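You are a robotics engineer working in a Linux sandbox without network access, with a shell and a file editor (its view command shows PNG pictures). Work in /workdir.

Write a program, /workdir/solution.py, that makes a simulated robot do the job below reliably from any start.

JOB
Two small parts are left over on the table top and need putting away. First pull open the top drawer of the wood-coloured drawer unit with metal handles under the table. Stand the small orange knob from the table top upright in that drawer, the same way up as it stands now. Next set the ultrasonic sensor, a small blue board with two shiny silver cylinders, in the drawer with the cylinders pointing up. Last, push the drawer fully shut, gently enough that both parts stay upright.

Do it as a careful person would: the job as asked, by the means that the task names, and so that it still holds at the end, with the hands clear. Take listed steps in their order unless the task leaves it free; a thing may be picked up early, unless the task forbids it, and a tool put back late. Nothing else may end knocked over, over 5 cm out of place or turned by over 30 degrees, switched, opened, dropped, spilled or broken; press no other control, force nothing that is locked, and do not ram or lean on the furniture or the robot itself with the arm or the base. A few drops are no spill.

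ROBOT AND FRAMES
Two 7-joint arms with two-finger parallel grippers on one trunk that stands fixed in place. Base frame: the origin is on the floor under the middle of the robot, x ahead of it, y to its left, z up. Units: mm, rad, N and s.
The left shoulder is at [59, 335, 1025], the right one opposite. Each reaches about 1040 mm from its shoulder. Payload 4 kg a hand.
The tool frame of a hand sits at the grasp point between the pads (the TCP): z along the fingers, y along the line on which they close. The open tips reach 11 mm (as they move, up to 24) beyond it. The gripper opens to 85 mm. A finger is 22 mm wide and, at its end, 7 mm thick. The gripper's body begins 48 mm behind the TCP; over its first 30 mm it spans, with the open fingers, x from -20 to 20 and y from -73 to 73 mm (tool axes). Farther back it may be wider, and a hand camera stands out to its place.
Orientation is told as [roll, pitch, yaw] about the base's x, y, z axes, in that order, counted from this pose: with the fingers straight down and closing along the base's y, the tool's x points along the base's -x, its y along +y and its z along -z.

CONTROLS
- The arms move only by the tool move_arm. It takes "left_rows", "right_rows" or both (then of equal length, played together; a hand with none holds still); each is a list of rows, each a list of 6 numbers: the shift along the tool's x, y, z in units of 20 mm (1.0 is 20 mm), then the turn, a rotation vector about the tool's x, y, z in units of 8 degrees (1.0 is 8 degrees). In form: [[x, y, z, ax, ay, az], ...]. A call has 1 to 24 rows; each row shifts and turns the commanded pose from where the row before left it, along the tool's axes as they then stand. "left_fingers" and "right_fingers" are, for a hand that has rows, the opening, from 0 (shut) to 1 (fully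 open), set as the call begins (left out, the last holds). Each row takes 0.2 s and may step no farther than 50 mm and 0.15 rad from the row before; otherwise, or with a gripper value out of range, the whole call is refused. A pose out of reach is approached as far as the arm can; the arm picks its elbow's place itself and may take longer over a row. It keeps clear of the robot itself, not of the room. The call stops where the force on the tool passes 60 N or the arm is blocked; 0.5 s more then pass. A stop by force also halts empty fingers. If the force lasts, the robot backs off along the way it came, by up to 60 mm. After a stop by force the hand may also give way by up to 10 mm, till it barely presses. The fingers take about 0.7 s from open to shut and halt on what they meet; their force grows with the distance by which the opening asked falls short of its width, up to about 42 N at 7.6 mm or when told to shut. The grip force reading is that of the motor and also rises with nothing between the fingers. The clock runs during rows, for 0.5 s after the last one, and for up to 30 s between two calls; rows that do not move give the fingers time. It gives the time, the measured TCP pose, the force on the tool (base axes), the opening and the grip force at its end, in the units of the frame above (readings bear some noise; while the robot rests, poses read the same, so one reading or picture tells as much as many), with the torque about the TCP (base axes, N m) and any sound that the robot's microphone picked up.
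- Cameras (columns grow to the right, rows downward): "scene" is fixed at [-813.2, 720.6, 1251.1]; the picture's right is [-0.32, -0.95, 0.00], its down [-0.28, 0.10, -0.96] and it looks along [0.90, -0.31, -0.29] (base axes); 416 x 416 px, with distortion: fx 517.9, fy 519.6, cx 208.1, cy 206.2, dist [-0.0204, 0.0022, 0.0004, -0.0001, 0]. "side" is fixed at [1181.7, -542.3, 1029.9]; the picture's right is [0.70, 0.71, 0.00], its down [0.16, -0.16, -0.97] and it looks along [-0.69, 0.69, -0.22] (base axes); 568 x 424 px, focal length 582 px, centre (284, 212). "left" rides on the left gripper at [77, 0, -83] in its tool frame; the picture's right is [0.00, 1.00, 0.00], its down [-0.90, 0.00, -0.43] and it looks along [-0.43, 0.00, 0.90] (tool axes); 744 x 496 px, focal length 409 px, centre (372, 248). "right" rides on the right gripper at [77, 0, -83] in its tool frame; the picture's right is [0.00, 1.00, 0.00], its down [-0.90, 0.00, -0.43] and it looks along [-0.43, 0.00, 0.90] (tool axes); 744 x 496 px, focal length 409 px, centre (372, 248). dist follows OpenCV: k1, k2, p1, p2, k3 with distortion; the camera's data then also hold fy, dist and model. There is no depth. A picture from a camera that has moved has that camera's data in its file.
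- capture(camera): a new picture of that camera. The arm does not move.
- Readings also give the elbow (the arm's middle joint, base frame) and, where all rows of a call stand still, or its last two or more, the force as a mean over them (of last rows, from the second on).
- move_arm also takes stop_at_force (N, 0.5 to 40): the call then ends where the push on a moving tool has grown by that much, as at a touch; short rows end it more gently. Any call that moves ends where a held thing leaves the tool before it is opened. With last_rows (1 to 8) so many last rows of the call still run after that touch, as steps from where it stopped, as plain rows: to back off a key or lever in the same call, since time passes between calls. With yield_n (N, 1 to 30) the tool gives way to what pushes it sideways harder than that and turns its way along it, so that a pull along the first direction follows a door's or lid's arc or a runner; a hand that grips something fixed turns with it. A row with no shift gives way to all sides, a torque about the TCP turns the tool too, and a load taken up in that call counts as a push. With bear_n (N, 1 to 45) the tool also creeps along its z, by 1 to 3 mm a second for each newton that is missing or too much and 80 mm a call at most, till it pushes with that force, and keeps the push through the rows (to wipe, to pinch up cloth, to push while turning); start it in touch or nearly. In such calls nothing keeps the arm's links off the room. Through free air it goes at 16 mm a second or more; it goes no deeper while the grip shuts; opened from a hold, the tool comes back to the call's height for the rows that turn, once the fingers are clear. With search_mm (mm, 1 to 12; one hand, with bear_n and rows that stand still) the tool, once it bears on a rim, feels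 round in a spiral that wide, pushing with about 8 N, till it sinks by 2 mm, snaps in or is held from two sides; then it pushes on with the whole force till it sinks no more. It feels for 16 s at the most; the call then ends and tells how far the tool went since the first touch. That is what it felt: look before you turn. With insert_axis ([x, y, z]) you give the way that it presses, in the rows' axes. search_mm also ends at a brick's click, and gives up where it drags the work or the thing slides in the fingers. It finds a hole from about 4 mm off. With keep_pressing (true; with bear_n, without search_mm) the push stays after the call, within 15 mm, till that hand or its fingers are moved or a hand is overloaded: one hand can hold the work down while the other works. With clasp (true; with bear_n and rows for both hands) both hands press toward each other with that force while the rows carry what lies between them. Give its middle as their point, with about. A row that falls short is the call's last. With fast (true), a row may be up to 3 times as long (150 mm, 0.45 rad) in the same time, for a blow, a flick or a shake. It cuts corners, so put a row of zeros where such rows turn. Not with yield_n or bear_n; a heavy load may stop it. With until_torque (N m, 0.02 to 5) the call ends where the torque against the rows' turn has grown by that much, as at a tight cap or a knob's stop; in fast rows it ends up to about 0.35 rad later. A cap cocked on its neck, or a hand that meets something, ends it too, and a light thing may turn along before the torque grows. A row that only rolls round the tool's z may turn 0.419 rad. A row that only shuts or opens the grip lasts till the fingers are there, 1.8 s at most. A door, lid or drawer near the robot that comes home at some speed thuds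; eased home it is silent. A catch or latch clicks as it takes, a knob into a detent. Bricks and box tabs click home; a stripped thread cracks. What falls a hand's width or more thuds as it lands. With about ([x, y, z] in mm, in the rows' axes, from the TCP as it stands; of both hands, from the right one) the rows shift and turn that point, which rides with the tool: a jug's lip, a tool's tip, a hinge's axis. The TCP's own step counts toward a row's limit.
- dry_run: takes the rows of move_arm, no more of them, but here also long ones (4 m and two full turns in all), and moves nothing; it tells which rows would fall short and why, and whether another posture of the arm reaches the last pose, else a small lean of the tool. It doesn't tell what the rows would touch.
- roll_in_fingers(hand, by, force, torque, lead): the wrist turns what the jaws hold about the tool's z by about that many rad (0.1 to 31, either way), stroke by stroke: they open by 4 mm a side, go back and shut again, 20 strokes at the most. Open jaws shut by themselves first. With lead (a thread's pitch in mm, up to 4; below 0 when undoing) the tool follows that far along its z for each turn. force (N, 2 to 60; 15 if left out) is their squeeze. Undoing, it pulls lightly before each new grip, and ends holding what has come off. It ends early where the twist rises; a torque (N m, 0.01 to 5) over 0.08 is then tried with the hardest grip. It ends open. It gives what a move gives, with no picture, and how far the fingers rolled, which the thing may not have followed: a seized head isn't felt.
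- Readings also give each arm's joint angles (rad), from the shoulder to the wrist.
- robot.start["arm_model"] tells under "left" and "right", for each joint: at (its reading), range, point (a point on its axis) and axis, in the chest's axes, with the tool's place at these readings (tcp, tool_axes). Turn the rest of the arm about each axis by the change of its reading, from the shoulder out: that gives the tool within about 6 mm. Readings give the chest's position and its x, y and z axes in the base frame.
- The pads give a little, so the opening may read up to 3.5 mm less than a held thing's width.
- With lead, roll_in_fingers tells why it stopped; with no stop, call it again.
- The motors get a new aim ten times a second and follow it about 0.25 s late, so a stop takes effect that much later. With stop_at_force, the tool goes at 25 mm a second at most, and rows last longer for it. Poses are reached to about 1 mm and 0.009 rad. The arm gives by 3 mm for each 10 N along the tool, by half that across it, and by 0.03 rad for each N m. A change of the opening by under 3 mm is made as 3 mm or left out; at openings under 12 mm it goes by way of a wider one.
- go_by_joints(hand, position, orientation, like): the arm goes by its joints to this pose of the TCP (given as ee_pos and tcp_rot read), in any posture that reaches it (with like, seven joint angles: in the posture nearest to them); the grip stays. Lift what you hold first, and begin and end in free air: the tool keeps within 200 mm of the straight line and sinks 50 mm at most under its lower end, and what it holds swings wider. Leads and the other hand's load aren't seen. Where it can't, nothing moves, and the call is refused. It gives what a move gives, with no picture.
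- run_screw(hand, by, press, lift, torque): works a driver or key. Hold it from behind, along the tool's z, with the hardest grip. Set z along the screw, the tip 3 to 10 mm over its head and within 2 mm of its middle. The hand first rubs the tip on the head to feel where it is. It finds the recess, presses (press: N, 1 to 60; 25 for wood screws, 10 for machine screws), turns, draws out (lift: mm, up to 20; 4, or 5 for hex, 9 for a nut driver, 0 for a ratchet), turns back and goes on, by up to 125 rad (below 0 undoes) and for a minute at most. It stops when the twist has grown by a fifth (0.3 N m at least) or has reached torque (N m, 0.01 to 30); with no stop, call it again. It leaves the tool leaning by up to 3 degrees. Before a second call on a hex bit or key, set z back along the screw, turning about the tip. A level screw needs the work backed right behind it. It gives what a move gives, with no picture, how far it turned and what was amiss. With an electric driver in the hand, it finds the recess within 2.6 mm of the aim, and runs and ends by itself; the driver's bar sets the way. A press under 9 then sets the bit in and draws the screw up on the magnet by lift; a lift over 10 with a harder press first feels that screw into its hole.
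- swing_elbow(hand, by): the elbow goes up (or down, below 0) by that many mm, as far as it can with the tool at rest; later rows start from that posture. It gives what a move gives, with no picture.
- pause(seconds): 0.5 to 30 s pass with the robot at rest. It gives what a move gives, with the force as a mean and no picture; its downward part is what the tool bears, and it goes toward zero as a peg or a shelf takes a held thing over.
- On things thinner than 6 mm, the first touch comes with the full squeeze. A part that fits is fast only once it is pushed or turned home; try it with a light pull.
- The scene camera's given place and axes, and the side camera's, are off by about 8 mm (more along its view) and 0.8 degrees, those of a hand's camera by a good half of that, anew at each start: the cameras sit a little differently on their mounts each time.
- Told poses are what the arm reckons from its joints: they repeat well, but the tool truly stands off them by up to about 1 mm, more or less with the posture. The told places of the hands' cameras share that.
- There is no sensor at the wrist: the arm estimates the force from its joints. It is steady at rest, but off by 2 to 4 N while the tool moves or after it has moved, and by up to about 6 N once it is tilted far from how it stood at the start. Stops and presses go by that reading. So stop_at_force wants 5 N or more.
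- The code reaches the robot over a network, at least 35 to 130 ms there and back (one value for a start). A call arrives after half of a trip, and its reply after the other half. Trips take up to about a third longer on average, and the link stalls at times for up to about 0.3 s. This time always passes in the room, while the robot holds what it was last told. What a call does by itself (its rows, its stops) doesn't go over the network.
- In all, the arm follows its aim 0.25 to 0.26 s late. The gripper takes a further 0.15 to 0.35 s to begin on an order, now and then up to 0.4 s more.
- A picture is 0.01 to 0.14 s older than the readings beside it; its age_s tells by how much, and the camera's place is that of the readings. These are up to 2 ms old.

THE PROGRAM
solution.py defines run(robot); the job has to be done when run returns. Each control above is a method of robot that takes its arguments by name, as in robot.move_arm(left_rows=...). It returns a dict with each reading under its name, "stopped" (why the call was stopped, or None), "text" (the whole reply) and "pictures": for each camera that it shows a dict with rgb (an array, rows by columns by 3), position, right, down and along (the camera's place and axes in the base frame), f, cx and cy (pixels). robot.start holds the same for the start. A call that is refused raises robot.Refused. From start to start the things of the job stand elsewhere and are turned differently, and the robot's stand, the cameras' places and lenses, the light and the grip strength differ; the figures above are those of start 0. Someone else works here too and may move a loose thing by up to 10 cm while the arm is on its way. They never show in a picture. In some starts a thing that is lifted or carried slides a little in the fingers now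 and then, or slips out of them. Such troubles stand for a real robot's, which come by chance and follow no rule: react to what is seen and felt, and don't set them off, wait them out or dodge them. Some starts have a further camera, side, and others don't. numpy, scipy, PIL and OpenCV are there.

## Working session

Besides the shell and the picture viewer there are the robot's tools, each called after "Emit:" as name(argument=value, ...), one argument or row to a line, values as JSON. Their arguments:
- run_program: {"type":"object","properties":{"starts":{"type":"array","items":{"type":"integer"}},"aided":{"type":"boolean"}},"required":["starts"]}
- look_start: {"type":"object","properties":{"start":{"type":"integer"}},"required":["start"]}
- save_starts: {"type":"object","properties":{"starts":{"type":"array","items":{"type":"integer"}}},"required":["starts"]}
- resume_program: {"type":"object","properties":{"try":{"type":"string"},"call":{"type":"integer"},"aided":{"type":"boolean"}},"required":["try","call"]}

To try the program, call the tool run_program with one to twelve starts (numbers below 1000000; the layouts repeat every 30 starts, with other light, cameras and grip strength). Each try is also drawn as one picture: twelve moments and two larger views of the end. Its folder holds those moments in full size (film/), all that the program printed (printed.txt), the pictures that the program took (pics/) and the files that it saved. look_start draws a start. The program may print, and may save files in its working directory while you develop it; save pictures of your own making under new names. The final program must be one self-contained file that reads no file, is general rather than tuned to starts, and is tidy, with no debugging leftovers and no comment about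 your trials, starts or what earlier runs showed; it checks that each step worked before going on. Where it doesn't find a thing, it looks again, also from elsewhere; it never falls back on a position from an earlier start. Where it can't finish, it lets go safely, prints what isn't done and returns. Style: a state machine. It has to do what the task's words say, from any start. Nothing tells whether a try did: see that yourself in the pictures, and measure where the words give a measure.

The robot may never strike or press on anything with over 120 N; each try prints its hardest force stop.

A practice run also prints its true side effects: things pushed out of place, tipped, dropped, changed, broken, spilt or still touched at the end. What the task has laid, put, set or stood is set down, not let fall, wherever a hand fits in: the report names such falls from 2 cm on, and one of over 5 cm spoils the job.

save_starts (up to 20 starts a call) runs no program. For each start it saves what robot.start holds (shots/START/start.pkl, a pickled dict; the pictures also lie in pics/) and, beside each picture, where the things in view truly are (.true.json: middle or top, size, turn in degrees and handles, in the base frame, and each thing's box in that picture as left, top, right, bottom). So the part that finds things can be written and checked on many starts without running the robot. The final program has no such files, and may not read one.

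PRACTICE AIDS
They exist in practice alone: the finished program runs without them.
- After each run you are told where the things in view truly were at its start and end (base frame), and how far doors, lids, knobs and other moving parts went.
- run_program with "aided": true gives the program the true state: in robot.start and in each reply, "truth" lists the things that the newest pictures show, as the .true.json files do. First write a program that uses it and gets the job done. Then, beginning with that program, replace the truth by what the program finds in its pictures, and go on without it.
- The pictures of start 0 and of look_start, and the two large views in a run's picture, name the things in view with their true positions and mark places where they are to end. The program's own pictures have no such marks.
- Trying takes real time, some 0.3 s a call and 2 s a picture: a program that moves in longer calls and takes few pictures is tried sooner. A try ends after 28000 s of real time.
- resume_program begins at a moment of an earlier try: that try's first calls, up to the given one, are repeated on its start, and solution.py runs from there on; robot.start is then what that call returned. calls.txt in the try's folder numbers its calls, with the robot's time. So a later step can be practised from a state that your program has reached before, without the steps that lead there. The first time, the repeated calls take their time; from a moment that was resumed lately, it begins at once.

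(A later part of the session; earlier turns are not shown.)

Emit:
run_program(
  starts=[1,2,3,4,6,7,8,9,11,14,21,29],
  aided=true,
)

```text
start 1: the program ran to its end; ended at 210 s after 91 calls; force stops 0; side effects: none; picture: runs/008_start1/film.png
truly, at the start (base frame, mm): top pedestal drawer middle [953.0, -220.0, 503.0], slid to 0.0 (shut 0.0, open 455.0); spare knob middle [841.0, -63.0, 767.0], turned 163.0 degrees; ultrasonic sensor middle [760.0, -144.0, 768.0], turned -99.0 degrees; pliers middle [768.0, -368.0, 768.0], turned -20.0 degrees; sponge middle [710.0, -510.0, 776.0]
truly, at the end (base frame, mm): top pedestal drawer middle [953.0, -220.0, 503.0], slid to -0.0 (shut 0.0, open 455.0); spare knob middle [877.0, -260.0, 498.0], turned -165.0 degrees; ultrasonic sensor middle [895.0, -179.0, 498.0], turned -132.0 degrees; pliers middle [768.0, -368.0, 768.0], turned -20.0 degrees; middle pedestal drawer middle [949.0, -220.0, 348.0], slid to 0.0 (shut 0.0, open 455.0); soldering tile middle [965.0, -115.0, 763.0], turned -88.0 degrees; solder reel middle [972.0, -226.0, 773.0], turned -90.0 degrees; sponge middle [710.0, -510.0, 776.0]; kitchen scale middle [890.0, -500.0, 769.0], turned -90.0 degrees; steel parts dish middle [950.0, 65.0, 781.0], turned -90.0 degrees
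truly, parts that move: top pedestal drawer slides from 0 (shut) to 455 (open) mm: 0 at the start, 0 to 338.8 on the way, -0 at the end; test key slides from 0 (shut) to 3 (open) mm: -0 at the start, -0 to -0 on the way, -0 at the end; sprung contact slides from 0 (shut) to 3 (open) mm: 0 at the start, 0 to 0 on the way, 0 at the end; ribbon end turns from 0 (shut) to 75 (open) degrees: -0 at the start, -0 to -0 on the way, -0 at the end; ribbon end turns from 0 (shut) to 75 (open) degrees: -0 at the start, -0 to -0 on the way, -0 at the end; solder wire turns from 0 (shut) to 70 (open) degrees: 0 at the start, 0 to 0 on the way, 0 at the end; solder wire turns from 0 (shut) to 70 (open) degrees: 0 at the start, 0 to 0 on the way, 0 at the end; middle pedestal drawer slides from 0 (shut) to 455 (open) mm: 0 at the start, 0 to 0 on the way, 0 at the end

start 2: the program ran to its end; ended at 200 s after 86 calls; force stops 0; side effects: none; picture: runs/008_start2/film.png
truly, at the start (base frame, mm): top pedestal drawer middle [1003.0, -220.0, 503.0], slid to 0.0 (shut 0.0, open 455.0); spare knob middle [692.0, -191.0, 767.0], turned -56.0 degrees; ultrasonic sensor middle [872.0, -14.0, 768.0], turned 118.0 degrees; sponge middle [760.0, -510.0, 776.0]; pliers middle [818.0, -368.0, 768.0], turned -20.0 degrees
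truly, at the end (base frame, mm): top pedestal drawer middle [1003.0, -220.0, 503.0], slid to 0.0 (shut 0.0, open 455.0); spare knob middle [945.0, -176.0, 498.0], turned -59.0 degrees; ultrasonic sensor middle [981.0, -272.0, 498.0], turned 55.0 degrees; pliers middle [818.0, -368.0, 768.0], turned -20.0 degrees; sponge middle [760.0, -510.0, 776.0]; middle pedestal drawer middle [999.0, -220.0, 348.0], slid to 0.0 (shut 0.0, open 455.0); solder reel middle [1022.0, -226.0, 773.0], turned -90.0 degrees; soldering tile middle [1015.0, -115.0, 763.0], turned -88.0 degrees; kitchen scale middle [940.0, -500.0, 769.0], turned -90.0 degrees
truly, parts that move: top pedestal drawer slides from 0 (shut) to 455 (open) mm: 0 at the start, 0 to 339.4 on the way, 0 at the end; test key slides from 0 (shut) to 3 (open) mm: -0 at the start, -0 to -0 on the way, -0 at the end; sprung contact slides from 0 (shut) to 3 (open) mm: 0 at the start, 0 to 0 on the way, 0 at the end; kitchen scale tare button slides from 0 (shut) to 2 (open) mm: -0 at the start, -0 to -0 on the way, -0 at the end; solder wire turns from 0 (shut) to 70 (open) degrees: 0 at the start, 0 to 0 on the way, 0 at the end; middle pedestal drawer slides from 0 (shut) to 455 (open) mm: 0 at the start, 0 to 0 on the way, 0 at the end; run key slides from 0 (shut) to 3 (open) mm: -0 at the start, -0 to -0 on the way, -0 at the end; speed dial turns from -120 (shut) to 120 (open) degrees: -120 at the start, -120 to -120 on the way, -120 at the end

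start 3: the program ran to its end; ended at 199 s after 86 calls; force stops 0; side effects: none; picture: runs/008_start3/film.png
truly, at the start (base frame, mm): top pedestal drawer middle [1003.0, -170.0, 503.0], slid to 0.0 (shut 0.0, open 455.0); spare knob middle [744.0, 30.0, 767.0], turned 67.0 degrees; ultrasonic sensor middle [702.0, -212.0, 768.0], turned 134.0 degrees; sponge middle [760.0, -460.0, 776.0]; pliers middle [818.0, -317.0, 768.0], turned -20.0 degrees
truly, at the end (base frame, mm): top pedestal drawer middle [1003.0, -170.0, 503.0], slid to -0.0 (shut 0.0, open 455.0); spare knob middle [945.0, -226.0, 498.0], turned 45.0 degrees; ultrasonic sensor middle [945.0, -114.0, 498.0], turned -139.0 degrees; pliers middle [818.0, -317.0, 768.0], turned -20.0 degrees; sponge middle [760.0, -460.0, 776.0]; middle pedestal drawer middle [999.0, -170.0, 348.0], slid to 0.0 (shut 0.0, open 455.0); solder reel middle [1022.0, -176.0, 773.0], turned -90.0 degrees; soldering tile middle [1015.0, -65.0, 763.0], turned -88.0 degrees; kitchen scale middle [940.0, -450.0, 769.0], turned -90.0 degrees
truly, parts that move: top pedestal drawer slides from 0 (shut) to 455 (open) mm: 0 at the start, 0 to 337.6 on the way, -0 at the end; test key slides from 0 (shut) to 3 (open) mm: -0 at the start, -0 to -0 on the way, -0 at the end; sprung contact slides from 0 (shut) to 3 (open) mm: 0 at the start, 0 to 0 on the way, 0 at the end; kitchen scale tare button slides from 0 (shut) to 2 (open) mm: -0 at the start, -0 to -0 on the way, -0 at the end; solder wire turns from 0 (shut) to 70 (open) degrees: 0 at the start, 0 to 0 on the way, 0 at the end; solder wire turns from 0 (shut) to 70 (open) degrees: 0 at the start, 0 to 0 on the way, 0 at the end; middle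 pedestal drawer slides from 0 (shut) to 455 (open) mm: 0 at the start, 0 to 0 on the way, 0 at the end; speed dial turns from -120 (shut) to 120 (open) degrees: -120 at the start, -120 to -120 on the way, -120 at the end

start 4: the program ran to its end; ended at 226 s after 102 calls; force stops 0; side effects: none; picture: runs/008_start4/film.png
truly, at the start (base frame, mm): spare knob middle [647.0, 232.0, 767.0], turned -30.0 degrees; ultrasonic sensor middle [801.0, 38.0, 768.0], turned -28.0 degrees; pliers middle [768.0, -318.0, 768.0], turned -20.0 degrees; sponge middle [710.0, -460.0, 776.0]; kitchen scale tare button middle [804.0, -505.0, 779.0], slid to -0.0 (shut 0.0, open 2.0); kitchen scale middle [890.0, -450.0, 769.0], turned -90.0 degrees; wire offcut middle [938.0, 118.0, 775.0], turned -104.0 degrees; solder reel middle [972.0, -176.0, 773.0], turned -90.0 degrees; steel parts dish middle [950.0, 115.0, 781.0], turned -90.0 degrees
truly, at the end (base frame, mm): top pedestal drawer middle [953.0, -170.0, 503.0], slid to 0.1 (shut 0.0, open 455.0); spare knob middle [903.0, -176.0, 498.0], turned -65.0 degrees; ultrasonic sensor middle [902.0, -74.0, 498.0], turned -40.0 degrees; pliers middle [768.0, -318.0, 768.0], turned -20.0 degrees; soldering tile middle [965.0, -65.0, 763.0], turned -88.0 degrees; middle pedestal drawer middle [949.0, -170.0, 348.0], slid to 0.0 (shut 0.0, open 455.0); solder reel middle [972.0, -176.0, 773.0], turned -90.0 degrees; sponge middle [710.0, -460.0, 776.0]; steel parts dish middle [950.0, 115.0, 781.0], turned -90.0 degrees
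truly, parts that move: kitchen scale tare button slides from 0 (shut) to 2 (open) mm: -0 at the start, -0 to -0 on the way, -0 at the end; test key slides from 0 (shut) to 3 (open) mm: -0 at the start, -0 to -0 on the way, -0 at the end; sprung contact slides from 0 (shut) to 3 (open) mm: 0 at the start, 0 to 0 on the way, 0 at the end; solder wire turns from 0 (shut) to 70 (open) degrees: 0 at the start, 0 to 0 on the way, 0 at the end; solder wire turns from 0 (shut) to 70 (open) degrees: 0 at the start, 0 to 0 on the way, 0 at the end; top pedestal drawer slides from 0 (shut) to 455 (open) mm: 0 at the start, 0 to 344.5 on the way, 0.1 at the end; middle pedestal drawer slides from 0 (shut) to 455 (open) mm: 0 at the start, 0 to 0 on the way, 0 at the end; speed dial turns from -120 (shut) to 120 (open) degrees: -120 at the start, -120 to -120 on the way, -120 at the end

start 6: the program crashed; ended at 108 s after 42 calls; force stops 0; side effects: spare knob is still touched; picture: runs/008_start6/film.png
truly, at the start (base frame, mm): top pedestal drawer middle [1003.0, -170.0, 503.0], slid to 0.0 (shut 0.0, open 455.0); spare knob middle [860.0, -103.0, 767.0], turned 125.0 degrees; ultrasonic sensor middle [861.0, -212.0, 768.0], turned 124.0 degrees; sponge middle [760.0, -460.0, 776.0]; pliers middle [818.0, -318.0, 768.0], turned -20.0 degrees; kitchen scale tare button middle [854.0, -505.0, 779.0], slid to -0.0 (shut 0.0, open 2.0)
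truly, at the end (base frame, mm): top pedestal drawer middle [663.0, -170.0, 503.0], slid to 339.7 (shut 0.0, open 455.0); spare knob middle [860.0, -102.0, 803.0], turned 125.0 degrees; top pedestal drawer inside top [723.0, -170.0, 490.0], turned -90.0 degrees; ultrasonic sensor middle [861.0, -212.0, 768.0], turned 124.0 degrees; solder wire middle [982.0, -187.0, 780.0], turned to 0.0 degrees (shut 0.0, open 70.0); soldering tile middle [1015.0, -65.0, 763.0], turned -88.0 degrees; solder wire middle [1010.0, -195.0, 776.0], turned to 0.0 degrees (shut 0.0, open 70.0); solder reel middle [1022.0, -176.0, 773.0], turned -90.0 degrees; pliers middle [818.0, -318.0, 768.0], turned -20.0 degrees; wire offcut middle [988.0, 118.0, 775.0], turned -104.0 degrees; wire offcut middle [1000.0, 115.0, 775.0], turned -92.0 degrees; steel parts dish middle [1000.0, 115.0, 781.0], turned -90.0 degrees; wire offcut middle [1012.0, 112.0, 775.0], turned -80.0 degrees; fume fan switch middle [1147.0, -114.0, 780.0], turned to 11.0 degrees (shut 11.0, open -11.0); soldering iron middle [1146.0, -230.0, 807.0], turned 0.0 degrees; iron cord middle [1092.0, -279.0, 769.0]
truly, parts that move: top pedestal drawer slides from 0 (shut) to 455 (open) mm: 0 at the start, 0 to 339.7 on the way, 339.7 at the end; kitchen scale tare button slides from 0 (shut) to 2 (open) mm: -0 at the start, -0 to -0 on the way, -0 at the end; test key slides from 0 (shut) to 3 (open) mm: -0 at the start, -0 to -0 on the way, -0 at the end; sprung contact slides from 0 (shut) to 3 (open) mm: 0 at the start, 0 to 0 on the way, 0 at the end; solder wire turns from 0 (shut) to 70 (open) degrees: 0 at the start, 0 to 0 on the way, 0 at the end; solder wire turns from 0 (shut) to 70 (open) degrees: 0 at the start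, 0 to 0 on the way, 0 at the end; middle pedestal drawer slides from 0 (shut) to 455 (open) mm: 0 at the start, 0 to 0 on the way, 0 at the end; fume fan switch turns from 11 (shut) to -11 (open) degrees: 11 at the start, 11 to 11 on the way, 11 at the end
Traceback (most recent call last):
  File "solution.py", line 530, in run
    r=A.travel(h,p-Rb[:,2]*130,Rb,then=[(p,Rb)],carrying=True)
  File "solution.py", line 359, in travel
    self.reading = self.robot.go_by_joints(
                   ~~~~~~~~~~~~~~~~~~~~~~~^
  File "solution.py", line 446, in f
    o=getattr(s.r,n)(**k); s.last=o; s.n+=1
Refused: it found no way there; nothing moved

start 7: the program crashed; ended at 8 s after 2 calls; force stops 0; side effects: none; picture: runs/008_start7/film.png
truly, at the start (base frame, mm): top pedestal drawer middle [971.0, 236.0, 503.0], slid to 0.0 (shut 0.0, open 455.0); spare knob middle [707.0, 303.0, 767.0], turned -159.0 degrees; ultrasonic sensor middle [661.0, 108.0, 768.0], turned -26.0 degrees; wire offcut middle [757.0, 429.0, 775.0], turned -59.0 degrees; test key middle [636.0, 574.0, 783.0], slid to -0.0 (shut 0.0, open 3.0); sprung contact middle [592.0, 610.0, 789.0], slid to 0.0 (shut 0.0, open 3.0); wire offcut middle [767.0, 435.0, 775.0], turned -47.0 degrees; steel parts dish middle [767.0, 435.0, 781.0], turned -45.0 degrees
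truly, at the end (base frame, mm): top pedestal drawer middle [971.0, 236.0, 503.0], slid to 0.0 (shut 0.0, open 455.0); spare knob middle [707.0, 303.0, 767.0], turned -159.0 degrees; ultrasonic sensor middle [661.0, 108.0, 768.0], turned -26.0 degrees; wire offcut middle [757.0, 429.0, 775.0], turned -59.0 degrees; test key middle [636.0, 574.0, 783.0], slid to -0.0 (shut 0.0, open 3.0); sprung contact middle [592.0, 610.0, 789.0], slid to 0.0 (shut 0.0, open 3.0); wire offcut middle [767.0, 435.0, 775.0], turned -47.0 degrees; steel parts dish middle [767.0, 435.0, 781.0], turned -45.0 degrees
truly, parts that move: top pedestal drawer slides from 0 (shut) to 455 (open) mm: 0 at the start, 0 to 0 on the way, 0 at the end; test key slides from 0 (shut) to 3 (open) mm: -0 at the start, -0 to -0 on the way, -0 at the end; sprung contact slides from 0 (shut) to 3 (open) mm: 0 at the start, 0 to 0 on the way, 0 at the end
Traceback (most recent call last):
  File "solution.py", line 473, in run
    A.view(h,aim,a+da,rad(lean),rad(roll),dist); cap(h,f'cal{i}')
    ~~~~~~^^^^^^^^^^^^^^^^^^^^^^^^^^^^^^^^^^^^^
  File "solution.py", line 378, in view
    return self.travel(hand, *best[1])
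           ~~~~~~~~~~~^^^^^^^^^^^^^^^^
  File "solution.py", line 359, in travel
    self.reading = self.robot.go_by_joints(
                   ~~~~~~~~~~~~~~~~~~~~~~~^
  File "solution.py", line 446, in f
    o=getattr(s.r,n)(**k); s.last=o; s.n+=1
Refused: it found no way there; nothing moved

start 8: the program ran to its end; ended at 202 s after 87 calls; force stops 0; side effects: none; picture: runs/008_start8/film.png
truly, at the start (base frame, mm): top pedestal drawer middle [953.0, -220.0, 503.0], slid to 0.0 (shut 0.0, open 455.0); spare knob middle [742.0, 90.0, 767.0], turned -8.0 degrees; ultrasonic sensor middle [660.0, 5.0, 768.0], turned -71.0 degrees; sponge middle [710.0, -510.0, 776.0]; pliers middle [768.0, -368.0, 768.0], turned -20.0 degrees; kitchen scale tare button middle [804.0, -555.0, 779.0], slid to -0.0 (shut 0.0, open 2.0); kitchen scale middle [890.0, -500.0, 769.0], turned -90.0 degrees
truly, at the end (base frame, mm): top pedestal drawer middle [953.0, -220.0, 503.0], slid to -0.0 (shut 0.0, open 455.0); spare knob middle [897.0, -276.0, 498.0], turned -38.0 degrees; ultrasonic sensor middle [897.0, -175.0, 498.0], turned -45.0 degrees; pliers middle [768.0, -368.0, 768.0], turned -20.0 degrees; middle pedestal drawer middle [949.0, -220.0, 348.0], slid to 0.0 (shut 0.0, open 455.0); sponge middle [710.0, -510.0, 776.0]; soldering tile middle [965.0, -115.0, 763.0], turned -88.0 degrees; solder reel middle [972.0, -226.0, 773.0], turned -90.0 degrees; kitchen scale middle [890.0, -500.0, 769.0], turned -90.0 degrees
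truly, parts that move: top pedestal drawer slides from 0 (shut) to 455 (open) mm: 0 at the start, 0 to 341.9 on the way, -0 at the end; kitchen scale tare button slides from 0 (shut) to 2 (open) mm: -0 at the start, -0 to -0 on the way, -0 at the end; test key slides from 0 (shut) to 3 (open) mm: -0 at the start, -0 to -0 on the way, -0 at the end; sprung contact slides from 0 (shut) to 3 (open) mm: 0 at the start, 0 to 0 on the way, 0 at the end; solder wire turns from 0 (shut) to 70 (open) degrees: 0 at the start, 0 to 0 on the way, 0 at the end; middle pedestal drawer slides from 0 (shut) to 455 (open) mm: 0 at the start, 0 to 0 on the way, 0 at the end; servo dial turns from -120 (shut) to 120 (open) degrees: -120 at the start, -120 to -120 on the way, -120 at the end; speed dial turns from -120 (shut) to 120 (open) degrees: -120 at the start, -120 to -120 on the way, -120 at the end

start 9: the program ran to its end; ended at 198 s after 90 calls; force stops 0; side effects: none; picture: runs/008_start9/film.png
truly, at the start (base frame, mm): top pedestal drawer middle [1003.0, -170.0, 503.0], slid to 0.0 (shut 0.0, open 455.0); spare knob middle [693.0, -226.0, 767.0], turned -1.0 degrees; ultrasonic sensor middle [827.0, -18.0, 768.0], turned 22.0 degrees; sponge middle [760.0, -460.0, 776.0]; pliers middle [818.0, -318.0, 768.0], turned -20.0 degrees; kitchen scale tare button middle [854.0, -505.0, 779.0], slid to -0.0 (shut 0.0, open 2.0)
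truly, at the end (base frame, mm): top pedestal drawer middle [1003.0, -170.0, 503.0], slid to -0.0 (shut 0.0, open 455.0); spare knob middle [947.0, -214.0, 498.0], turned 41.0 degrees; ultrasonic sensor middle [947.0, -116.0, 498.0], turned 41.0 degrees; pliers middle [818.0, -318.0, 768.0], turned -20.0 degrees; sponge middle [760.0, -460.0, 776.0]; middle pedestal drawer middle [999.0, -170.0, 348.0], slid to 0.0 (shut 0.0, open 455.0); solder reel middle [1022.0, -176.0, 773.0], turned -90.0 degrees; soldering tile middle [1015.0, -65.0, 763.0], turned -88.0 degrees; kitchen scale middle [940.0, -450.0, 769.0], turned -90.0 degrees
truly, parts that move: top pedestal drawer slides from 0 (shut) to 455 (open) mm: 0 at the start, 0 to 341.4 on the way, -0 at the end; kitchen scale tare button slides from 0 (shut) to 2 (open) mm: -0 at the start, -0 to -0 on the way, -0 at the end; test key slides from 0 (shut) to 3 (open) mm: -0 at the start, -0 to -0 on the way, -0 at the end; sprung contact slides from 0 (shut) to 3 (open) mm: 0 at the start, 0 to 0 on the way, 0 at the end; ribbon end turns from 0 (shut) to 75 (open) degrees: -0 at the start, -0 to -0 on the way, -0 at the end; ribbon end turns from 0 (shut) to 75 (open) degrees: -0 at the start, -0 to -0 on the way, -0 at the end; solder wire turns from 0 (shut) to 70 (open) degrees: 0 at the start, 0 to 0 on the way, 0 at the end; solder wire turns from 0 (shut) to 70 (open) degrees: 0 at the start, 0 to 0 on the way, 0 at the end

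start 11: the program ran to its end; ended at 197 s after 87 calls; force stops 0; side effects: none; picture: runs/008_start11/film.png
truly, at the start (base frame, mm): top pedestal drawer middle [1003.0, -220.0, 503.0], slid to 0.0 (shut 0.0, open 455.0); spare knob middle [808.0, 136.0, 767.0], turned 59.0 degrees; ultrasonic sensor middle [885.0, -44.0, 768.0], turned 63.0 degrees; pliers middle [818.0, -368.0, 768.0], turned -20.0 degrees
truly, at the end (base frame, mm): top pedestal drawer middle [1003.0, -220.0, 503.0], slid to -0.0 (shut 0.0, open 455.0); spare knob middle [949.0, -175.0, 498.0], turned 31.0 degrees; ultrasonic sensor middle [969.0, -274.0, 498.0], turned 46.0 degrees; pliers middle [818.0, -368.0, 768.0], turned -20.0 degrees; sponge middle [760.0, -510.0, 776.0]; middle pedestal drawer middle [999.0, -220.0, 348.0], slid to 0.0 (shut 0.0, open 455.0); solder reel middle [1022.0, -226.0, 773.0], turned -90.0 degrees; soldering tile middle [1015.0, -115.0, 763.0], turned -88.0 degrees; kitchen scale middle [940.0, -500.0, 769.0], turned -90.0 degrees
truly, parts that move: top pedestal drawer slides from 0 (shut) to 455 (open) mm: 0 at the start, 0 to 340.5 on the way, -0 at the end; test key slides from 0 (shut) to 3 (open) mm: -0 at the start, -0 to -0 on the way, -0 at the end; sprung contact slides from 0 (shut) to 3 (open) mm: 0 at the start, 0 to 0 on the way, 0 at the end; ribbon end turns from 0 (shut) to 75 (open) degrees: -0 at the start, -0 to -0 on the way, -0 at the end; ribbon end turns from 0 (shut) to 75 (open) degrees: -0 at the start, -0 to -0 on the way, -0 at the end; solder wire turns from 0 (shut) to 70 (open) degrees: 0 at the start, 0 to 0 on the way, 0 at the end; solder wire turns from 0 (shut) to 70 (open) degrees: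 0 at the start, 0 to 0 on the way, 0 at the end; middle pedestal drawer slides from 0 (shut) to 455 (open) mm: 0 at the start, 0 to 0 on the way, 0 at the end

start 14: the program ran to its end; ended at 206 s after 99 calls; force stops 0; side effects: none; picture: runs/008_start14/film.png
truly, at the start (base frame, mm): top pedestal drawer middle [1003.0, -170.0, 503.0], slid to 0.0 (shut 0.0, open 455.0); spare knob middle [752.0, -170.0, 767.0], turned -57.0 degrees; ultrasonic sensor middle [897.0, -76.0, 768.0], turned 87.0 degrees; sponge middle [760.0, -460.0, 776.0]; pliers middle [818.0, -318.0, 768.0], turned -20.0 degrees
truly, at the end (base frame, mm): top pedestal drawer middle [1003.0, -170.0, 503.0], slid to 0.0 (shut 0.0, open 455.0); spare knob middle [946.0, -213.0, 498.0], turned -12.0 degrees; ultrasonic sensor middle [942.0, -108.0, 498.0], turned 155.0 degrees; pliers middle [818.0, -318.0, 768.0], turned -20.0 degrees; sponge middle [760.0, -460.0, 776.0]; middle pedestal drawer middle [999.0, -170.0, 348.0], slid to 0.0 (shut 0.0, open 455.0); solder reel middle [1022.0, -176.0, 773.0], turned -90.0 degrees; soldering tile middle [1015.0, -65.0, 763.0], turned -88.0 degrees; kitchen scale middle [940.0, -450.0, 769.0], turned -90.0 degrees
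truly, parts that move: top pedestal drawer slides from 0 (shut) to 455 (open) mm: 0 at the start, 0 to 339.3 on the way, 0 at the end; test key slides from 0 (shut) to 3 (open) mm: -0 at the start, -0 to -0 on the way, -0 at the end; sprung contact slides from 0 (shut) to 3 (open) mm: 0 at the start, 0 to 0 on the way, 0 at the end; ribbon end turns from 0 (shut) to 75 (open) degrees: -0 at the start, -0 to -0 on the way, -0 at the end; ribbon end turns from 0 (shut) to 75 (open) degrees: -0 at the start, -0 to -0 on the way, -0 at the end; kitchen scale tare button slides from 0 (shut) to 2 (open) mm: -0 at the start, -0 to -0 on the way, -0 at the end; solder wire turns from 0 (shut) to 70 (open) degrees: 0 at the start, 0 to 0 on the way, 0 at the end; solder wire turns from 0 (shut) to 70 (open) degrees: 0 at the start, 0 to 0 on the way, 0 at the end

start 21: the program ran to its end; ended at 217 s after 89 calls; force stops 0; side effects: none; picture: runs/008_start21/film.png
truly, at the start (base frame, mm): top pedestal drawer middle [1003.0, 30.0, 503.0], slid to 0.0 (shut 0.0, open 455.0); spare knob middle [811.0, 75.0, 767.0], turned 107.0 degrees; ultrasonic sensor middle [890.0, 12.0, 768.0], turned -66.0 degrees; sponge middle [760.0, -260.0, 776.0]
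truly, at the end (base frame, mm): top pedestal drawer middle [1003.0, 30.0, 503.0], slid to -0.0 (shut 0.0, open 455.0); spare knob middle [929.0, -26.0, 498.0], turned 52.0 degrees; ultrasonic sensor middle [965.0, 86.0, 498.0], turned -31.0 degrees; pliers middle [818.0, -117.0, 768.0], turned -20.0 degrees; sponge middle [760.0, -260.0, 776.0]; middle pedestal drawer middle [999.0, 30.0, 348.0], slid to 0.0 (shut 0.0, open 455.0); solder reel middle [1022.0, 24.0, 773.0], turned -90.0 degrees; soldering tile middle [1015.0, 135.0, 763.0], turned -88.0 degrees; kitchen scale middle [940.0, -250.0, 769.0], turned -90.0 degrees
truly, parts that move: top pedestal drawer slides from 0 (shut) to 455 (open) mm: 0 at the start, 0 to 339.1 on the way, -0 at the end; kitchen scale tare button slides from 0 (shut) to 2 (open) mm: -0 at the start, -0 to -0 on the way, -0 at the end; solder wire turns from 0 (shut) to 70 (open) degrees: 0 at the start, 0 to 0 on the way, 0 at the end; test key slides from 0 (shut) to 3 (open) mm: -0 at the start, -0 to -0 on the way, -0 at the end; run key slides from 0 (shut) to 3 (open) mm: -0 at the start, -0 to -0 on the way, -0 at the end; middle pedestal drawer slides from 0 (shut) to 455 (open) mm: 0 at the start, 0 to 0 on the way, 0 at the end; fume fan switch turns from 11 (shut) to -11 (open) degrees: 11 at the start, 11 to 11 on the way, 11 at the end; fan rotor turns from 0 (shut) to 360 (open) degrees: 0 at the start, 0 to 0 on the way, 0 at the end

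start 29: the program ran to its end; ended at 173 s after 77 calls; force stops 0; side effects: none; picture: runs/008_start29/film.png
truly, at the start (base frame, mm): top pedestal drawer middle [864.0, 625.0, 503.0], slid to 0.0 (shut 0.0, open 455.0); spare knob middle [507.0, 789.0, 767.0], turned 96.0 degrees; ultrasonic sensor middle [732.0, 478.0, 768.0], turned 118.0 degrees; wire offcut middle [650.0, 818.0, 775.0], turned -59.0 degrees; steel parts dish middle [661.0, 824.0, 781.0], turned -45.0 degrees; test key middle [530.0, 963.0, 783.0], slid to -0.0 (shut 0.0, open 3.0)
truly, at the end (base frame, mm): top pedestal drawer middle [864.0, 625.0, 503.0], slid to 0.0 (shut 0.0, open 455.0); spare knob middle [793.0, 618.0, 498.0], turned 56.0 degrees; ultrasonic sensor middle [863.0, 545.0, 498.0], turned 177.0 degrees; pliers middle [838.0, 390.0, 768.0], turned 25.0 degrees; sponge middle [898.0, 248.0, 776.0]; middle pedestal drawer middle [862.0, 622.0, 348.0], slid to 0.0 (shut 0.0, open 455.0); solder reel middle [882.0, 634.0, 773.0], turned -45.0 degrees; soldering tile middle [799.0, 707.0, 763.0], turned -43.0 degrees; kitchen scale middle [1018.0, 382.0, 769.0], turned -45.0 degrees
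truly, parts that move: top pedestal drawer slides from 0 (shut) to 455 (open) mm: 0 at the start, 0 to 340.5 on the way, 0 at the end; test key slides from 0 (shut) to 3 (open) mm: -0 at the start, -0 to -0 on the way, -0 at the end; sprung contact slides from 0 (shut) to 3 (open) mm: 0 at the start, 0 to 0 on the way, 0 at the end; ribbon end turns from 0 (shut) to 75 (open) degrees: -0 at the start, -0 to -0 on the way, -0 at the end; ribbon end turns from 0 (shut) to 75 (open) degrees: -0 at the start, -0 to -0 on the way, -0 at the end; middle pedestal drawer slides from 0 (shut) to 455 (open) mm: 0 at the start, 0 to 0 on the way, 0 at the end; servo dial turns from -120 (shut) to 120 (open) degrees: -120 at the start, -120 to -120 on the way, -120 at the end; speed dial turns from -120 (shut) to 120 (open) degrees: -120 at the start, -120 to -120 on the way, -120 at the end
```

```bash
cd /workdir && ls dev runs && cat dev/p0_head.py dev/p2_motion.py dev/p3_plan.py
```

```text
dev:
aided.py
explib.py
kin.py
m2.py
meas.py
mo.py
mock.py
mp.py
p0_head.py
p2_motion.py
p3_plan.py
srs.py

runs:
003_start4
004_start2
005_start2
006_start0
006_start2
007_start0
007_start5
008_start1
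008_start11
008_start14
008_start2
008_start21
008_start29
008_start3
008_start4
008_start6
008_start7
008_start8
008_start9
"""Put the orange knob and the ultrasonic sensor away in the top drawer, and shut it.

Lengths are in mm and angles in rad, in the robot's base frame unless stated.
"""
from dataclasses import dataclass
from itertools import product

import cv2
import numpy as np
from scipy.optimize import least_squares
from scipy.spatial.transform import Rotation

HANDS = ("left", "right")
UP = np.array([0.0, 0.0, 1.0])
FINGERS_DOWN = np.diag([-1.0, 1.0, -1.0])
FULL_OPENING = 85.0
HALF_PAD = 11.0
CAMERA_AT = np.array([77.0, 0.0, -83.0])
CAMERA_LOOKS = np.array([-0.43, 0.0, 0.903])


class Trouble(Exception):
    """A step did not work; the message says what was found."""


# ---------------------------------------------------------------- geometry

def unit(v):
    return v / np.linalg.norm(v, axis=-1, keepdims=True)


def wrap(angle):
    return (angle + np.pi) % (2 * np.pi) - np.pi


def heading(azimuth):
    return np.array([np.cos(azimuth), np.sin(azimuth), 0.0])


def azimuth_of(v):
    return float(np.arctan2(v[1], v[0]))


def turn_z(a):
    c, s, o = np.cos(a), np.sin(a), np.zeros_like(a)
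    return np.stack([c, -s, o, s, c, o, o, o, o + 1], -1).reshape(np.shape(a) + (3, 3))


def turn_y(a):
    c, s, o = np.cos(a), np.sin(a), np.zeros_like(a)
    return np.stack([c, o, s, o, o + 1, o, -s, o, c], -1).reshape(np.shape(a) + (3, 3))


def tool_axes(azimuth, lean, roll=0.0):
    """Fingers leaning from straight down toward the azimuth; at roll 0 the camera is on top."""
    return turn_z(azimuth) @ turn_y(-lean) @ np.diag([1.0, -1.0, -1.0]) @ turn_z(roll)


def tip_reach(opening):
    """How far the finger tips reach beyond the TCP at this opening."""
    return np.sqrt(57.0 ** 2 - (opening / 2 - 5) ** 2) - 32.5


# ---------------------------------------------------------------- furniture

def box_distance(points, boxes):
    """The distance from each point to the nearest box; negative inside."""
    gap = np.full(points.shape[:-1], np.inf)
    for low, high in boxes:
        outside = np.maximum(np.asarray(low) - points, points - np.asarray(high))
        distance = np.linalg.norm(np.maximum(outside, 0), axis=-1)
        gap = np.minimum(gap, distance + np.minimum(outside.max(-1), 0))
    return gap


@dataclass
class Table:
    top: float
    inward: np.ndarray      # level unit vector from the front edge into the table
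    edge: float             # the front edge is where point @ inward equals this

    @property
    def left(self):
        return np.cross(UP, self.inward)

    @property
    def axes(self):
        return np.column_stack([self.inward, self.left, UP])

    def point(self, depth, along, height=0.0):
        return self.axes @ [self.edge + depth, along, self.top + height]

    def depth(self, points):
        return points @ self.inward - self.edge

    def boxes(self):
        """The top, the frame under it and the tall things at the back, in the table's axes."""
        e, t = self.edge, self.top
        return [([e, -3000, t - 40], [3000, 3000, t]),
                ([e + 70, -3000, t - 135], [3000, 3000, t]),
                ([e + 130, -3000, 0], [3000, 3000, t]),
                ([e + 420, -3000, t], [3000, 3000, t + 200])]


@dataclass
class Drawer:
    """The drawer's parts are laid out from the middle of its handle, in the table's axes."""
    table: Table
    shut: np.ndarray
    pulled: float = 0.0
    floor: float = -26.0

    BAR_RADIUS = 6.0
    BAR_LENGTH = 168.0
    INSIDE_FRONT = 70.0
    INSIDE_HALF_WIDTH = 163.0

    @property
    def handle(self):
        return self.shut - self.table.inward * self.pulled

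    def point(self, behind, aside, above=0.0):
        return self.handle + self.table.axes @ [behind, aside, self.floor + above]

    def local(self, points):
        return (points - self.handle) @ self.table.axes

    def covers(self, points, margin=0.0):
        """Whether these points lie over the drawer's floor."""
        at = self.local(points)
        return ((at[..., 0] > self.INSIDE_FRONT + margin)
                & (np.abs(at[..., 1]) < self.INSIDE_HALF_WIDTH - margin))

    def boxes(self):
        w = self.INSIDE_HALF_WIDTH
        parts = [([-6, -90, -6], [36, 90, 6]),
                 ([36, -200, -60], [54, 200, 58]),
                 ([54, -w, -60], [self.INSIDE_FRONT, w, 33]),
                 ([54, w, -60], [600, w + 14, 33]),
                 ([54, -w - 14, -60], [600, -w, 33]),
                 ([54, -w, -60], [600, w, self.floor])]
        origin = self.handle @ self.table.axes
        return [(origin + low, origin + high) for low, high in parts]


class Room:
    """What is known of the furniture, for keeping the arms clear of it."""

    TRUNK = [([-120, -470, 680], [160, 470, 740]), ([-90, -90, 0], [90, 90, 740])]

    def __init__(self):
        self.table = None
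        self.drawer = None

    def clearance(self, centres, radii):
        """The smallest gap between the furniture and a set of balls (last but one axis)."""
        gap = box_distance(centres, self.TRUNK)
        if self.table:
            boxes = self.table.boxes() + (self.drawer.boxes() if self.drawer else [])
            gap = np.minimum(gap, box_distance(centres @ self.table.axes, boxes))
        return (gap - radii).min(-1)

    def catches(self, points):
        """Whether the table or the open drawer lies under these points."""
        return (self.table.depth(points) > 15) | self.drawer.covers(points, 15)


# ---------------------------------------------------------------- arms

# Balls (x, y, z, radius in the tool frame) round the hand behind its fingers.
HAND_BALLS = np.array([
    [0, 0, -65, 28], [0, 48, -75, 22], [0, -48, -75, 22], [0, 0, -100, 42], [0, 0, -135, 44],
    [82, 0, -93, 26], [-44, 0, -98, 26], [58, 24, -152, 26], [58, -24, -152, 26],
    [0, 0, -185, 44], [0, 0, -245, 46]], float)


def finger_balls(opening):
    y, tip = opening / 2, tip_reach(opening)
    return np.array([[0, side * (y + out), tip - back, radius] for side in (-1, 1)
                     for out, back, radius in ((3, 8, 12), (7, 35, 15), (17, 62, 20))])


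class Kinematics:
    """One arm as a shoulder, an elbow and a wrist, with the swing of the elbow left free."""

    SWINGS = np.radians(np.arange(-80.0, 81.0, 5.0))
    COMFORT = np.array([0.5, 0.4, 0.5, 0.25, 1.3, 0.5, 1.0])

    def __init__(self, start, hand):
        model = start["arm_model"][hand]
        chest, origin = np.array(start["chest axes"]).T, np.array(start["chest position"])
        points = np.array(model["point"]) @ chest.T + origin
        axes = np.array(model["axis"]) @ chest.T
        upper, fore = points[3] - points[1], points[5] - points[3]
        tool = chest @ model["tcp"] + origin - points[5]
        self.low, self.high = np.array(model["range"]).T
        self.shoulder = np.array([points[0, 0], points[0, 1], points[1, 2]])
        self.lengths = np.linalg.norm([upper, fore, tool], axis=1)
        self.signs = np.sign([axes[0, 2], 1, axes[2] @ upper, 1, axes[4] @ fore, 1, axes[6] @ tool])

    def forward(self, joints):
        """Elbow, wrist, TCP and tool axes for any array of postures."""
        a = np.moveaxis(np.asarray(joints) * self.signs, -1, 0)
        axes = turn_z(a[0]) @ turn_y(a[1])
        elbow = self.shoulder + axes[..., 2] * self.lengths[0]
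        axes = axes @ turn_z(a[2]) @ turn_y(a[3])
        wrist = elbow + axes[..., 2] * self.lengths[1]
        axes = axes @ turn_z(a[4]) @ turn_y(a[5]) @ turn_z(a[6] + np.pi)
        return elbow, wrist, wrist + axes[..., 2] * self.lengths[2], axes

    def stretch(self, position, axes):
        """The wrist's distance from the shoulder as a share of the most there can be."""
        wrist = position - axes[:, 2] * self.lengths[2]
        return np.linalg.norm(wrist - self.shoulder) / self.lengths[:2].sum()

    def postures(self, position, axes):
        """The postures for a pose, by wrist bend and elbow swing, and how awkward each is."""
        upper, fore, tool = self.lengths
        line = position - axes[:, 2] * tool - self.shoulder
        span = np.clip(np.linalg.norm(line), upper - fore + 1, upper + fore - 1)
        along = unit(line)
        above = unit(UP - along * along[2])
        spread = np.arccos((upper ** 2 + span ** 2 - fore ** 2) / (2 * upper * span))
        arm = along * np.cos(spread) + np.sin(spread) * (
            np.outer(np.cos(self.SWINGS), above) + np.outer(np.sin(self.SWINGS), np.cross(above, along)))
        a1, a2 = np.arctan2(arm[:, 1], arm[:, 0]), np.arccos(arm[:, 2])
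        frame = turn_z(a1) @ turn_y(a2)
        forearm = np.einsum("nji,nj->ni", frame, unit(along * span - arm * upper))
        a3, a4 = np.arctan2(forearm[:, 1], forearm[:, 0]), np.arccos(forearm[:, 2])
        rest = (frame @ turn_z(a3) @ turn_y(a4)).transpose(0, 2, 1) @ axes @ turn_z(np.pi)
        a5 = np.arctan2(rest[:, 1, 2], rest[:, 0, 2])
        a6 = np.arccos(np.clip(rest[:, 2, 2], -1, 1))
        a7 = np.arctan2(rest[:, 2, 1], -rest[:, 2, 0])
        joints = self.signs * np.concatenate([
            np.column_stack([a1, a2, a3, a4, a5, a6, a7]),
            np.column_stack([a1, a2, a3, a4, wrap(a5 + np.pi), -a6, wrap(a7 + np.pi)])])
        spare = np.minimum(joints - self.low, self.high - joints)
        cost = 4 * (np.maximum(self.COMFORT - spare, 0) ** 2).sum(1) + 0.4 * np.tile(self.SWINGS, 2) ** 2
        cost[spare.min(1) < 0.04] = np.inf
        if self.stretch(position, axes) > 0.98:
            cost[:] = np.inf
        return joints, cost

    def balls(self, joints, opening):
        """Centres and radii of balls that cover the arm in these postures."""
        elbow, wrist, tcp, axes = self.forward(joints)
        hand = np.vstack([finger_balls(opening), HAND_BALLS])
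        links = [a + (b - a) * share for a, b in ((self.shoulder, elbow), (elbow, wrist))
                 for share in (0.25, 0.5, 0.75, 1.0)]
        centres = np.concatenate([tcp[..., None, :] + hand[:, :3] @ np.swapaxes(axes, -1, -2),
                                  np.stack(links, -2)], -2)
        return centres, np.concatenate([hand[:, 3], [55, 55, 60, 70, 55, 48, 45, 50]])


class Arms:
    """Moves the two arms and keeps their latest readings."""

    def __init__(self, robot, room):
        self.robot, self.room = robot, room
        self.reading = robot.start
        self.model = {hand: Kinematics(robot.start, hand) for hand in HANDS}
        self.random = np.random.default_rng(0)

    def position(self, hand):
        return np.array(self.reading[hand + "_ee_pos"], float)

    def axes(self, hand):
        return Rotation.from_euler("xyz", self.reading[hand + "_tcp_rot"]).as_matrix() @ FINGERS_DOWN

    def joints(self, hand):
        return np.array(self.reading[hand + "_joint angles"], float)

    def opening(self, hand):
        return float(self.reading[hand + "_opening"])

    def force(self, hand):
        return np.array(self.reading[hand + "_force"], float)

    def play(self, hand, rows, opening=None, **options):
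        """Runs rows of any number; returns why they were stopped, or None."""
        if opening is not None:
            options[hand + "_fingers"] = float(np.clip(opening / FULL_OPENING, 0, 1))
        rows = np.asarray(rows, float).tolist()
        for first in range(0, len(rows), 24):
            self.reading = self.robot.move_arm(**{hand + "_rows": rows[first:first + 24]}, **options)
            if self.reading["stopped"]:
                return self.reading["stopped"]
        return None

    def grip(self, hand, opening):
        self.play(hand, np.zeros((4, 6)), opening)
        return self.opening(hand)

    def slide(self, hand, position, axes=None, step=25.0, **options):
        """Moves the tool on a straight line; returns why it was stopped, or None."""
        begin = self.axes(hand)
        shift = position - self.position(hand)
        turn = np.zeros(3) if axes is None else Rotation.from_matrix(begin.T @ axes).as_rotvec()
        count = int(max(np.linalg.norm(shift) / step, np.linalg.norm(turn) / 0.08)) + 1
        frames = begin @ Rotation.from_rotvec(np.outer(np.arange(count) / count, turn)).as_matrix()
        rows = np.hstack([shift @ frames / 20, np.tile(turn / np.radians(8), (count, 1))]) / count
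        return self.play(hand, rows, **options)

    def clearance(self, hand, joints):
        """How far this arm, in these postures, stays from the furniture and from the other arm."""
        other = HANDS[1 - HANDS.index(hand)]
        centres, radii = self.model[hand].balls(joints, self.opening(hand))
        others, other_radii = self.model[other].balls(self.joints(other), self.opening(other))
        gap = self.room.clearance(centres, radii)
        for centre, radius in zip(others[9:], other_radii[9:]):
            apart = np.linalg.norm(centres - centre, axis=-1) - radii - radius
            gap = np.minimum(gap, apart.min(-1) - 20)
        return gap

    def sequence(self, hand, poses):
        """The best postures for poses that follow on one another, and how awkward they are."""
        joints, costs = map(np.array, zip(*(self.model[hand].postures(*pose) for pose in poses)))
        steps = np.abs(np.diff(joints, axis=0)).max(-1, initial=0)
        cost = costs.max(0) + (np.maximum(steps - 0.5, 0) ** 2).sum(0)
        best = np.argmin(cost + 0.01 * np.abs(joints[0] - self.joints(hand)).sum(1))
        return joints[:, best], cost[best]

    def posture(self, hand, poses):
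        path, cost = self.sequence(hand, poses)
        return path[0], cost

    def route(self, hand, goal, carrying):
        """Postures to pass through so that the arm keeps clear; a load stays over furniture."""
        model, begin = self.model[hand], self.joints(hand)
        wanted = min(40.0, self.clearance(hand, np.array([begin, goal])).min() - 2)
        shares = np.linspace(0, 1, 16)[:, None]
        best = (np.inf, None)
        middle = (begin + goal) / 2
        for spread in (0.0, 0.12, 0.25, 0.12, 0.5, 0.12):
            vias = middle + spread * self.random.normal(size=(150 if spread else 1, 7))
            vias = np.clip(vias, model.low + 0.1, model.high - 0.1)[:, None]
            paths = np.concatenate([begin + (vias - begin) * shares, vias + (goal - vias) * shares], 1)
            fault = np.maximum(wanted - self.clearance(hand, paths).min(1), 0)
            if carrying:
                fault += 20 * (~self.room.catches(model.forward(paths)[2])).mean(1)
            if spread == 0 and fault[0] == 0:
                return [goal]
            cost = fault + 3 * np.linalg.norm(vias[:, 0] - (begin + goal) / 2, axis=1)
            pick = np.argmin(cost)
            if cost[pick] < best[0]:
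                best, middle = (cost[pick], paths[pick]), vias[pick, 0]
        if self.clearance(hand, best[1]).min() < min(wanted, 15.0) - 3:
            raise Trouble(f"no clear way for the {hand} arm")
        return [middle, goal]

    def travel(self, hand, position, axes, then=(), carrying=False):
        """Goes through free air to a pose, in a posture that also suits the poses that follow."""
        goal, cost = self.posture(hand, [(position, axes), *then])
        if not np.isfinite(cost):
            raise Trouble(f"a pose is out of reach of the {hand} arm")
        for joints in self.route(hand, goal, carrying):
            pose = (position, axes) if joints is goal else self.model[hand].forward(joints)[2:]
            angles = Rotation.from_matrix(pose[1] @ FINGERS_DOWN).as_euler("xyz")
            self.reading = self.robot.go_by_joints(
                hand=hand, position=pose[0].tolist(), orientation=angles.tolist(), like=joints.tolist())
            if self.reading["stopped"]:
                return self.reading["stopped"]
        return None

    def view(self, hand, aim, azimuth, lean, roll, distance):
        """Points the hand's camera at a place, as nearly in the way asked as the arm can."""
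        best = (np.inf, None)
        for turn, tilt, scale in product((0, -0.3, 0.3, -0.6, 0.6), (0, -0.15, 0.15, -0.3, 0.3, -0.5),
                                         (1, 0.85, 1.15, 0.7)):
            axes = tool_axes(azimuth + turn, lean + tilt, roll)
            position = aim - axes @ (CAMERA_AT + CAMERA_LOOKS * distance * scale)
            joints, cost = self.posture(hand, [(position, axes)])
            cost += 3 * turn ** 2 + 8 * tilt ** 2 + 6 * (scale - 1) ** 2
            if cost < best[0] and self.clearance(hand, joints) > 35:
                best = (cost, (position, axes))
        if best[1] is None:
            raise Trouble(f"the {hand} camera cannot be brought to a view")
        return self.travel(hand, *best[1])

    def park(self, hand):
        """Puts the arm out of the way, high on its own side."""
        shoulder = self.model[hand].shoulder
        azimuth = 0.7 * np.sign(shoulder[1])
        position = shoulder + 400 * heading(azimuth) + 20 * UP
        if np.linalg.norm(position - self.position(hand)) > 20:
            self.travel(hand, position, tool_axes(azimuth, 0.2))


# ---------------------------------------------------------------- plans

@dataclass
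class Stroke:
    """How a hand holds the handle: it straightens up as the drawer comes out from under the table."""
    hand: str
    drawer: Drawer
    roll: float
    skew: float
    length: float

    FLAT_RUN = 100.0

    def pose(self, pulled, back=0.0):
        inward = self.drawer.table.inward
        lean = np.interp(pulled, [self.FLAT_RUN, self.length], np.radians([55, 27]))
        axes = tool_axes(azimuth_of(inward), lean, self.roll) @ turn_y(self.skew)
        return self.drawer.shut - inward * pulled - axes[:, 2] * back, axes

    def poses(self):
        """From the approach to the shut drawer to the retreat from the open one."""
        along = [self.pose(pulled) for pulled in np.linspace(0, self.length, 5)]
        return [self.pose(0, 90), *along, self.pose(self.length, 65)]


def plan_stroke(arms, drawer, hands):
    """The hand, hold and length of pull that suit the arms best."""
    best = (np.inf, None)
    for hand, roll, skew, length in product(hands, (np.pi / 2, -np.pi / 2), (0, 0.3, 0.55),
                                            (340, 320, 300, 280, 260)):
        stroke = Stroke(hand, drawer, roll, -skew, length)
        cost = 0.025 * (340 - length) + 1.5 * skew
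        if cost >= best[0]:
            continue
        poses = stroke.poses()
        path, awkward = arms.sequence(hand, poses)
        centres, radii = arms.model[hand].balls(path, 20)
        gap = (box_distance(centres, Room.TRUNK) - radii).min()
        cost += awkward + 0.15 * max(35 - gap, 0)
        if cost < best[0] and gap > 10:
            best = (cost, stroke)
    if best[1] is None:
        raise Trouble("neither hand can work the drawer")
    return best[1]
```

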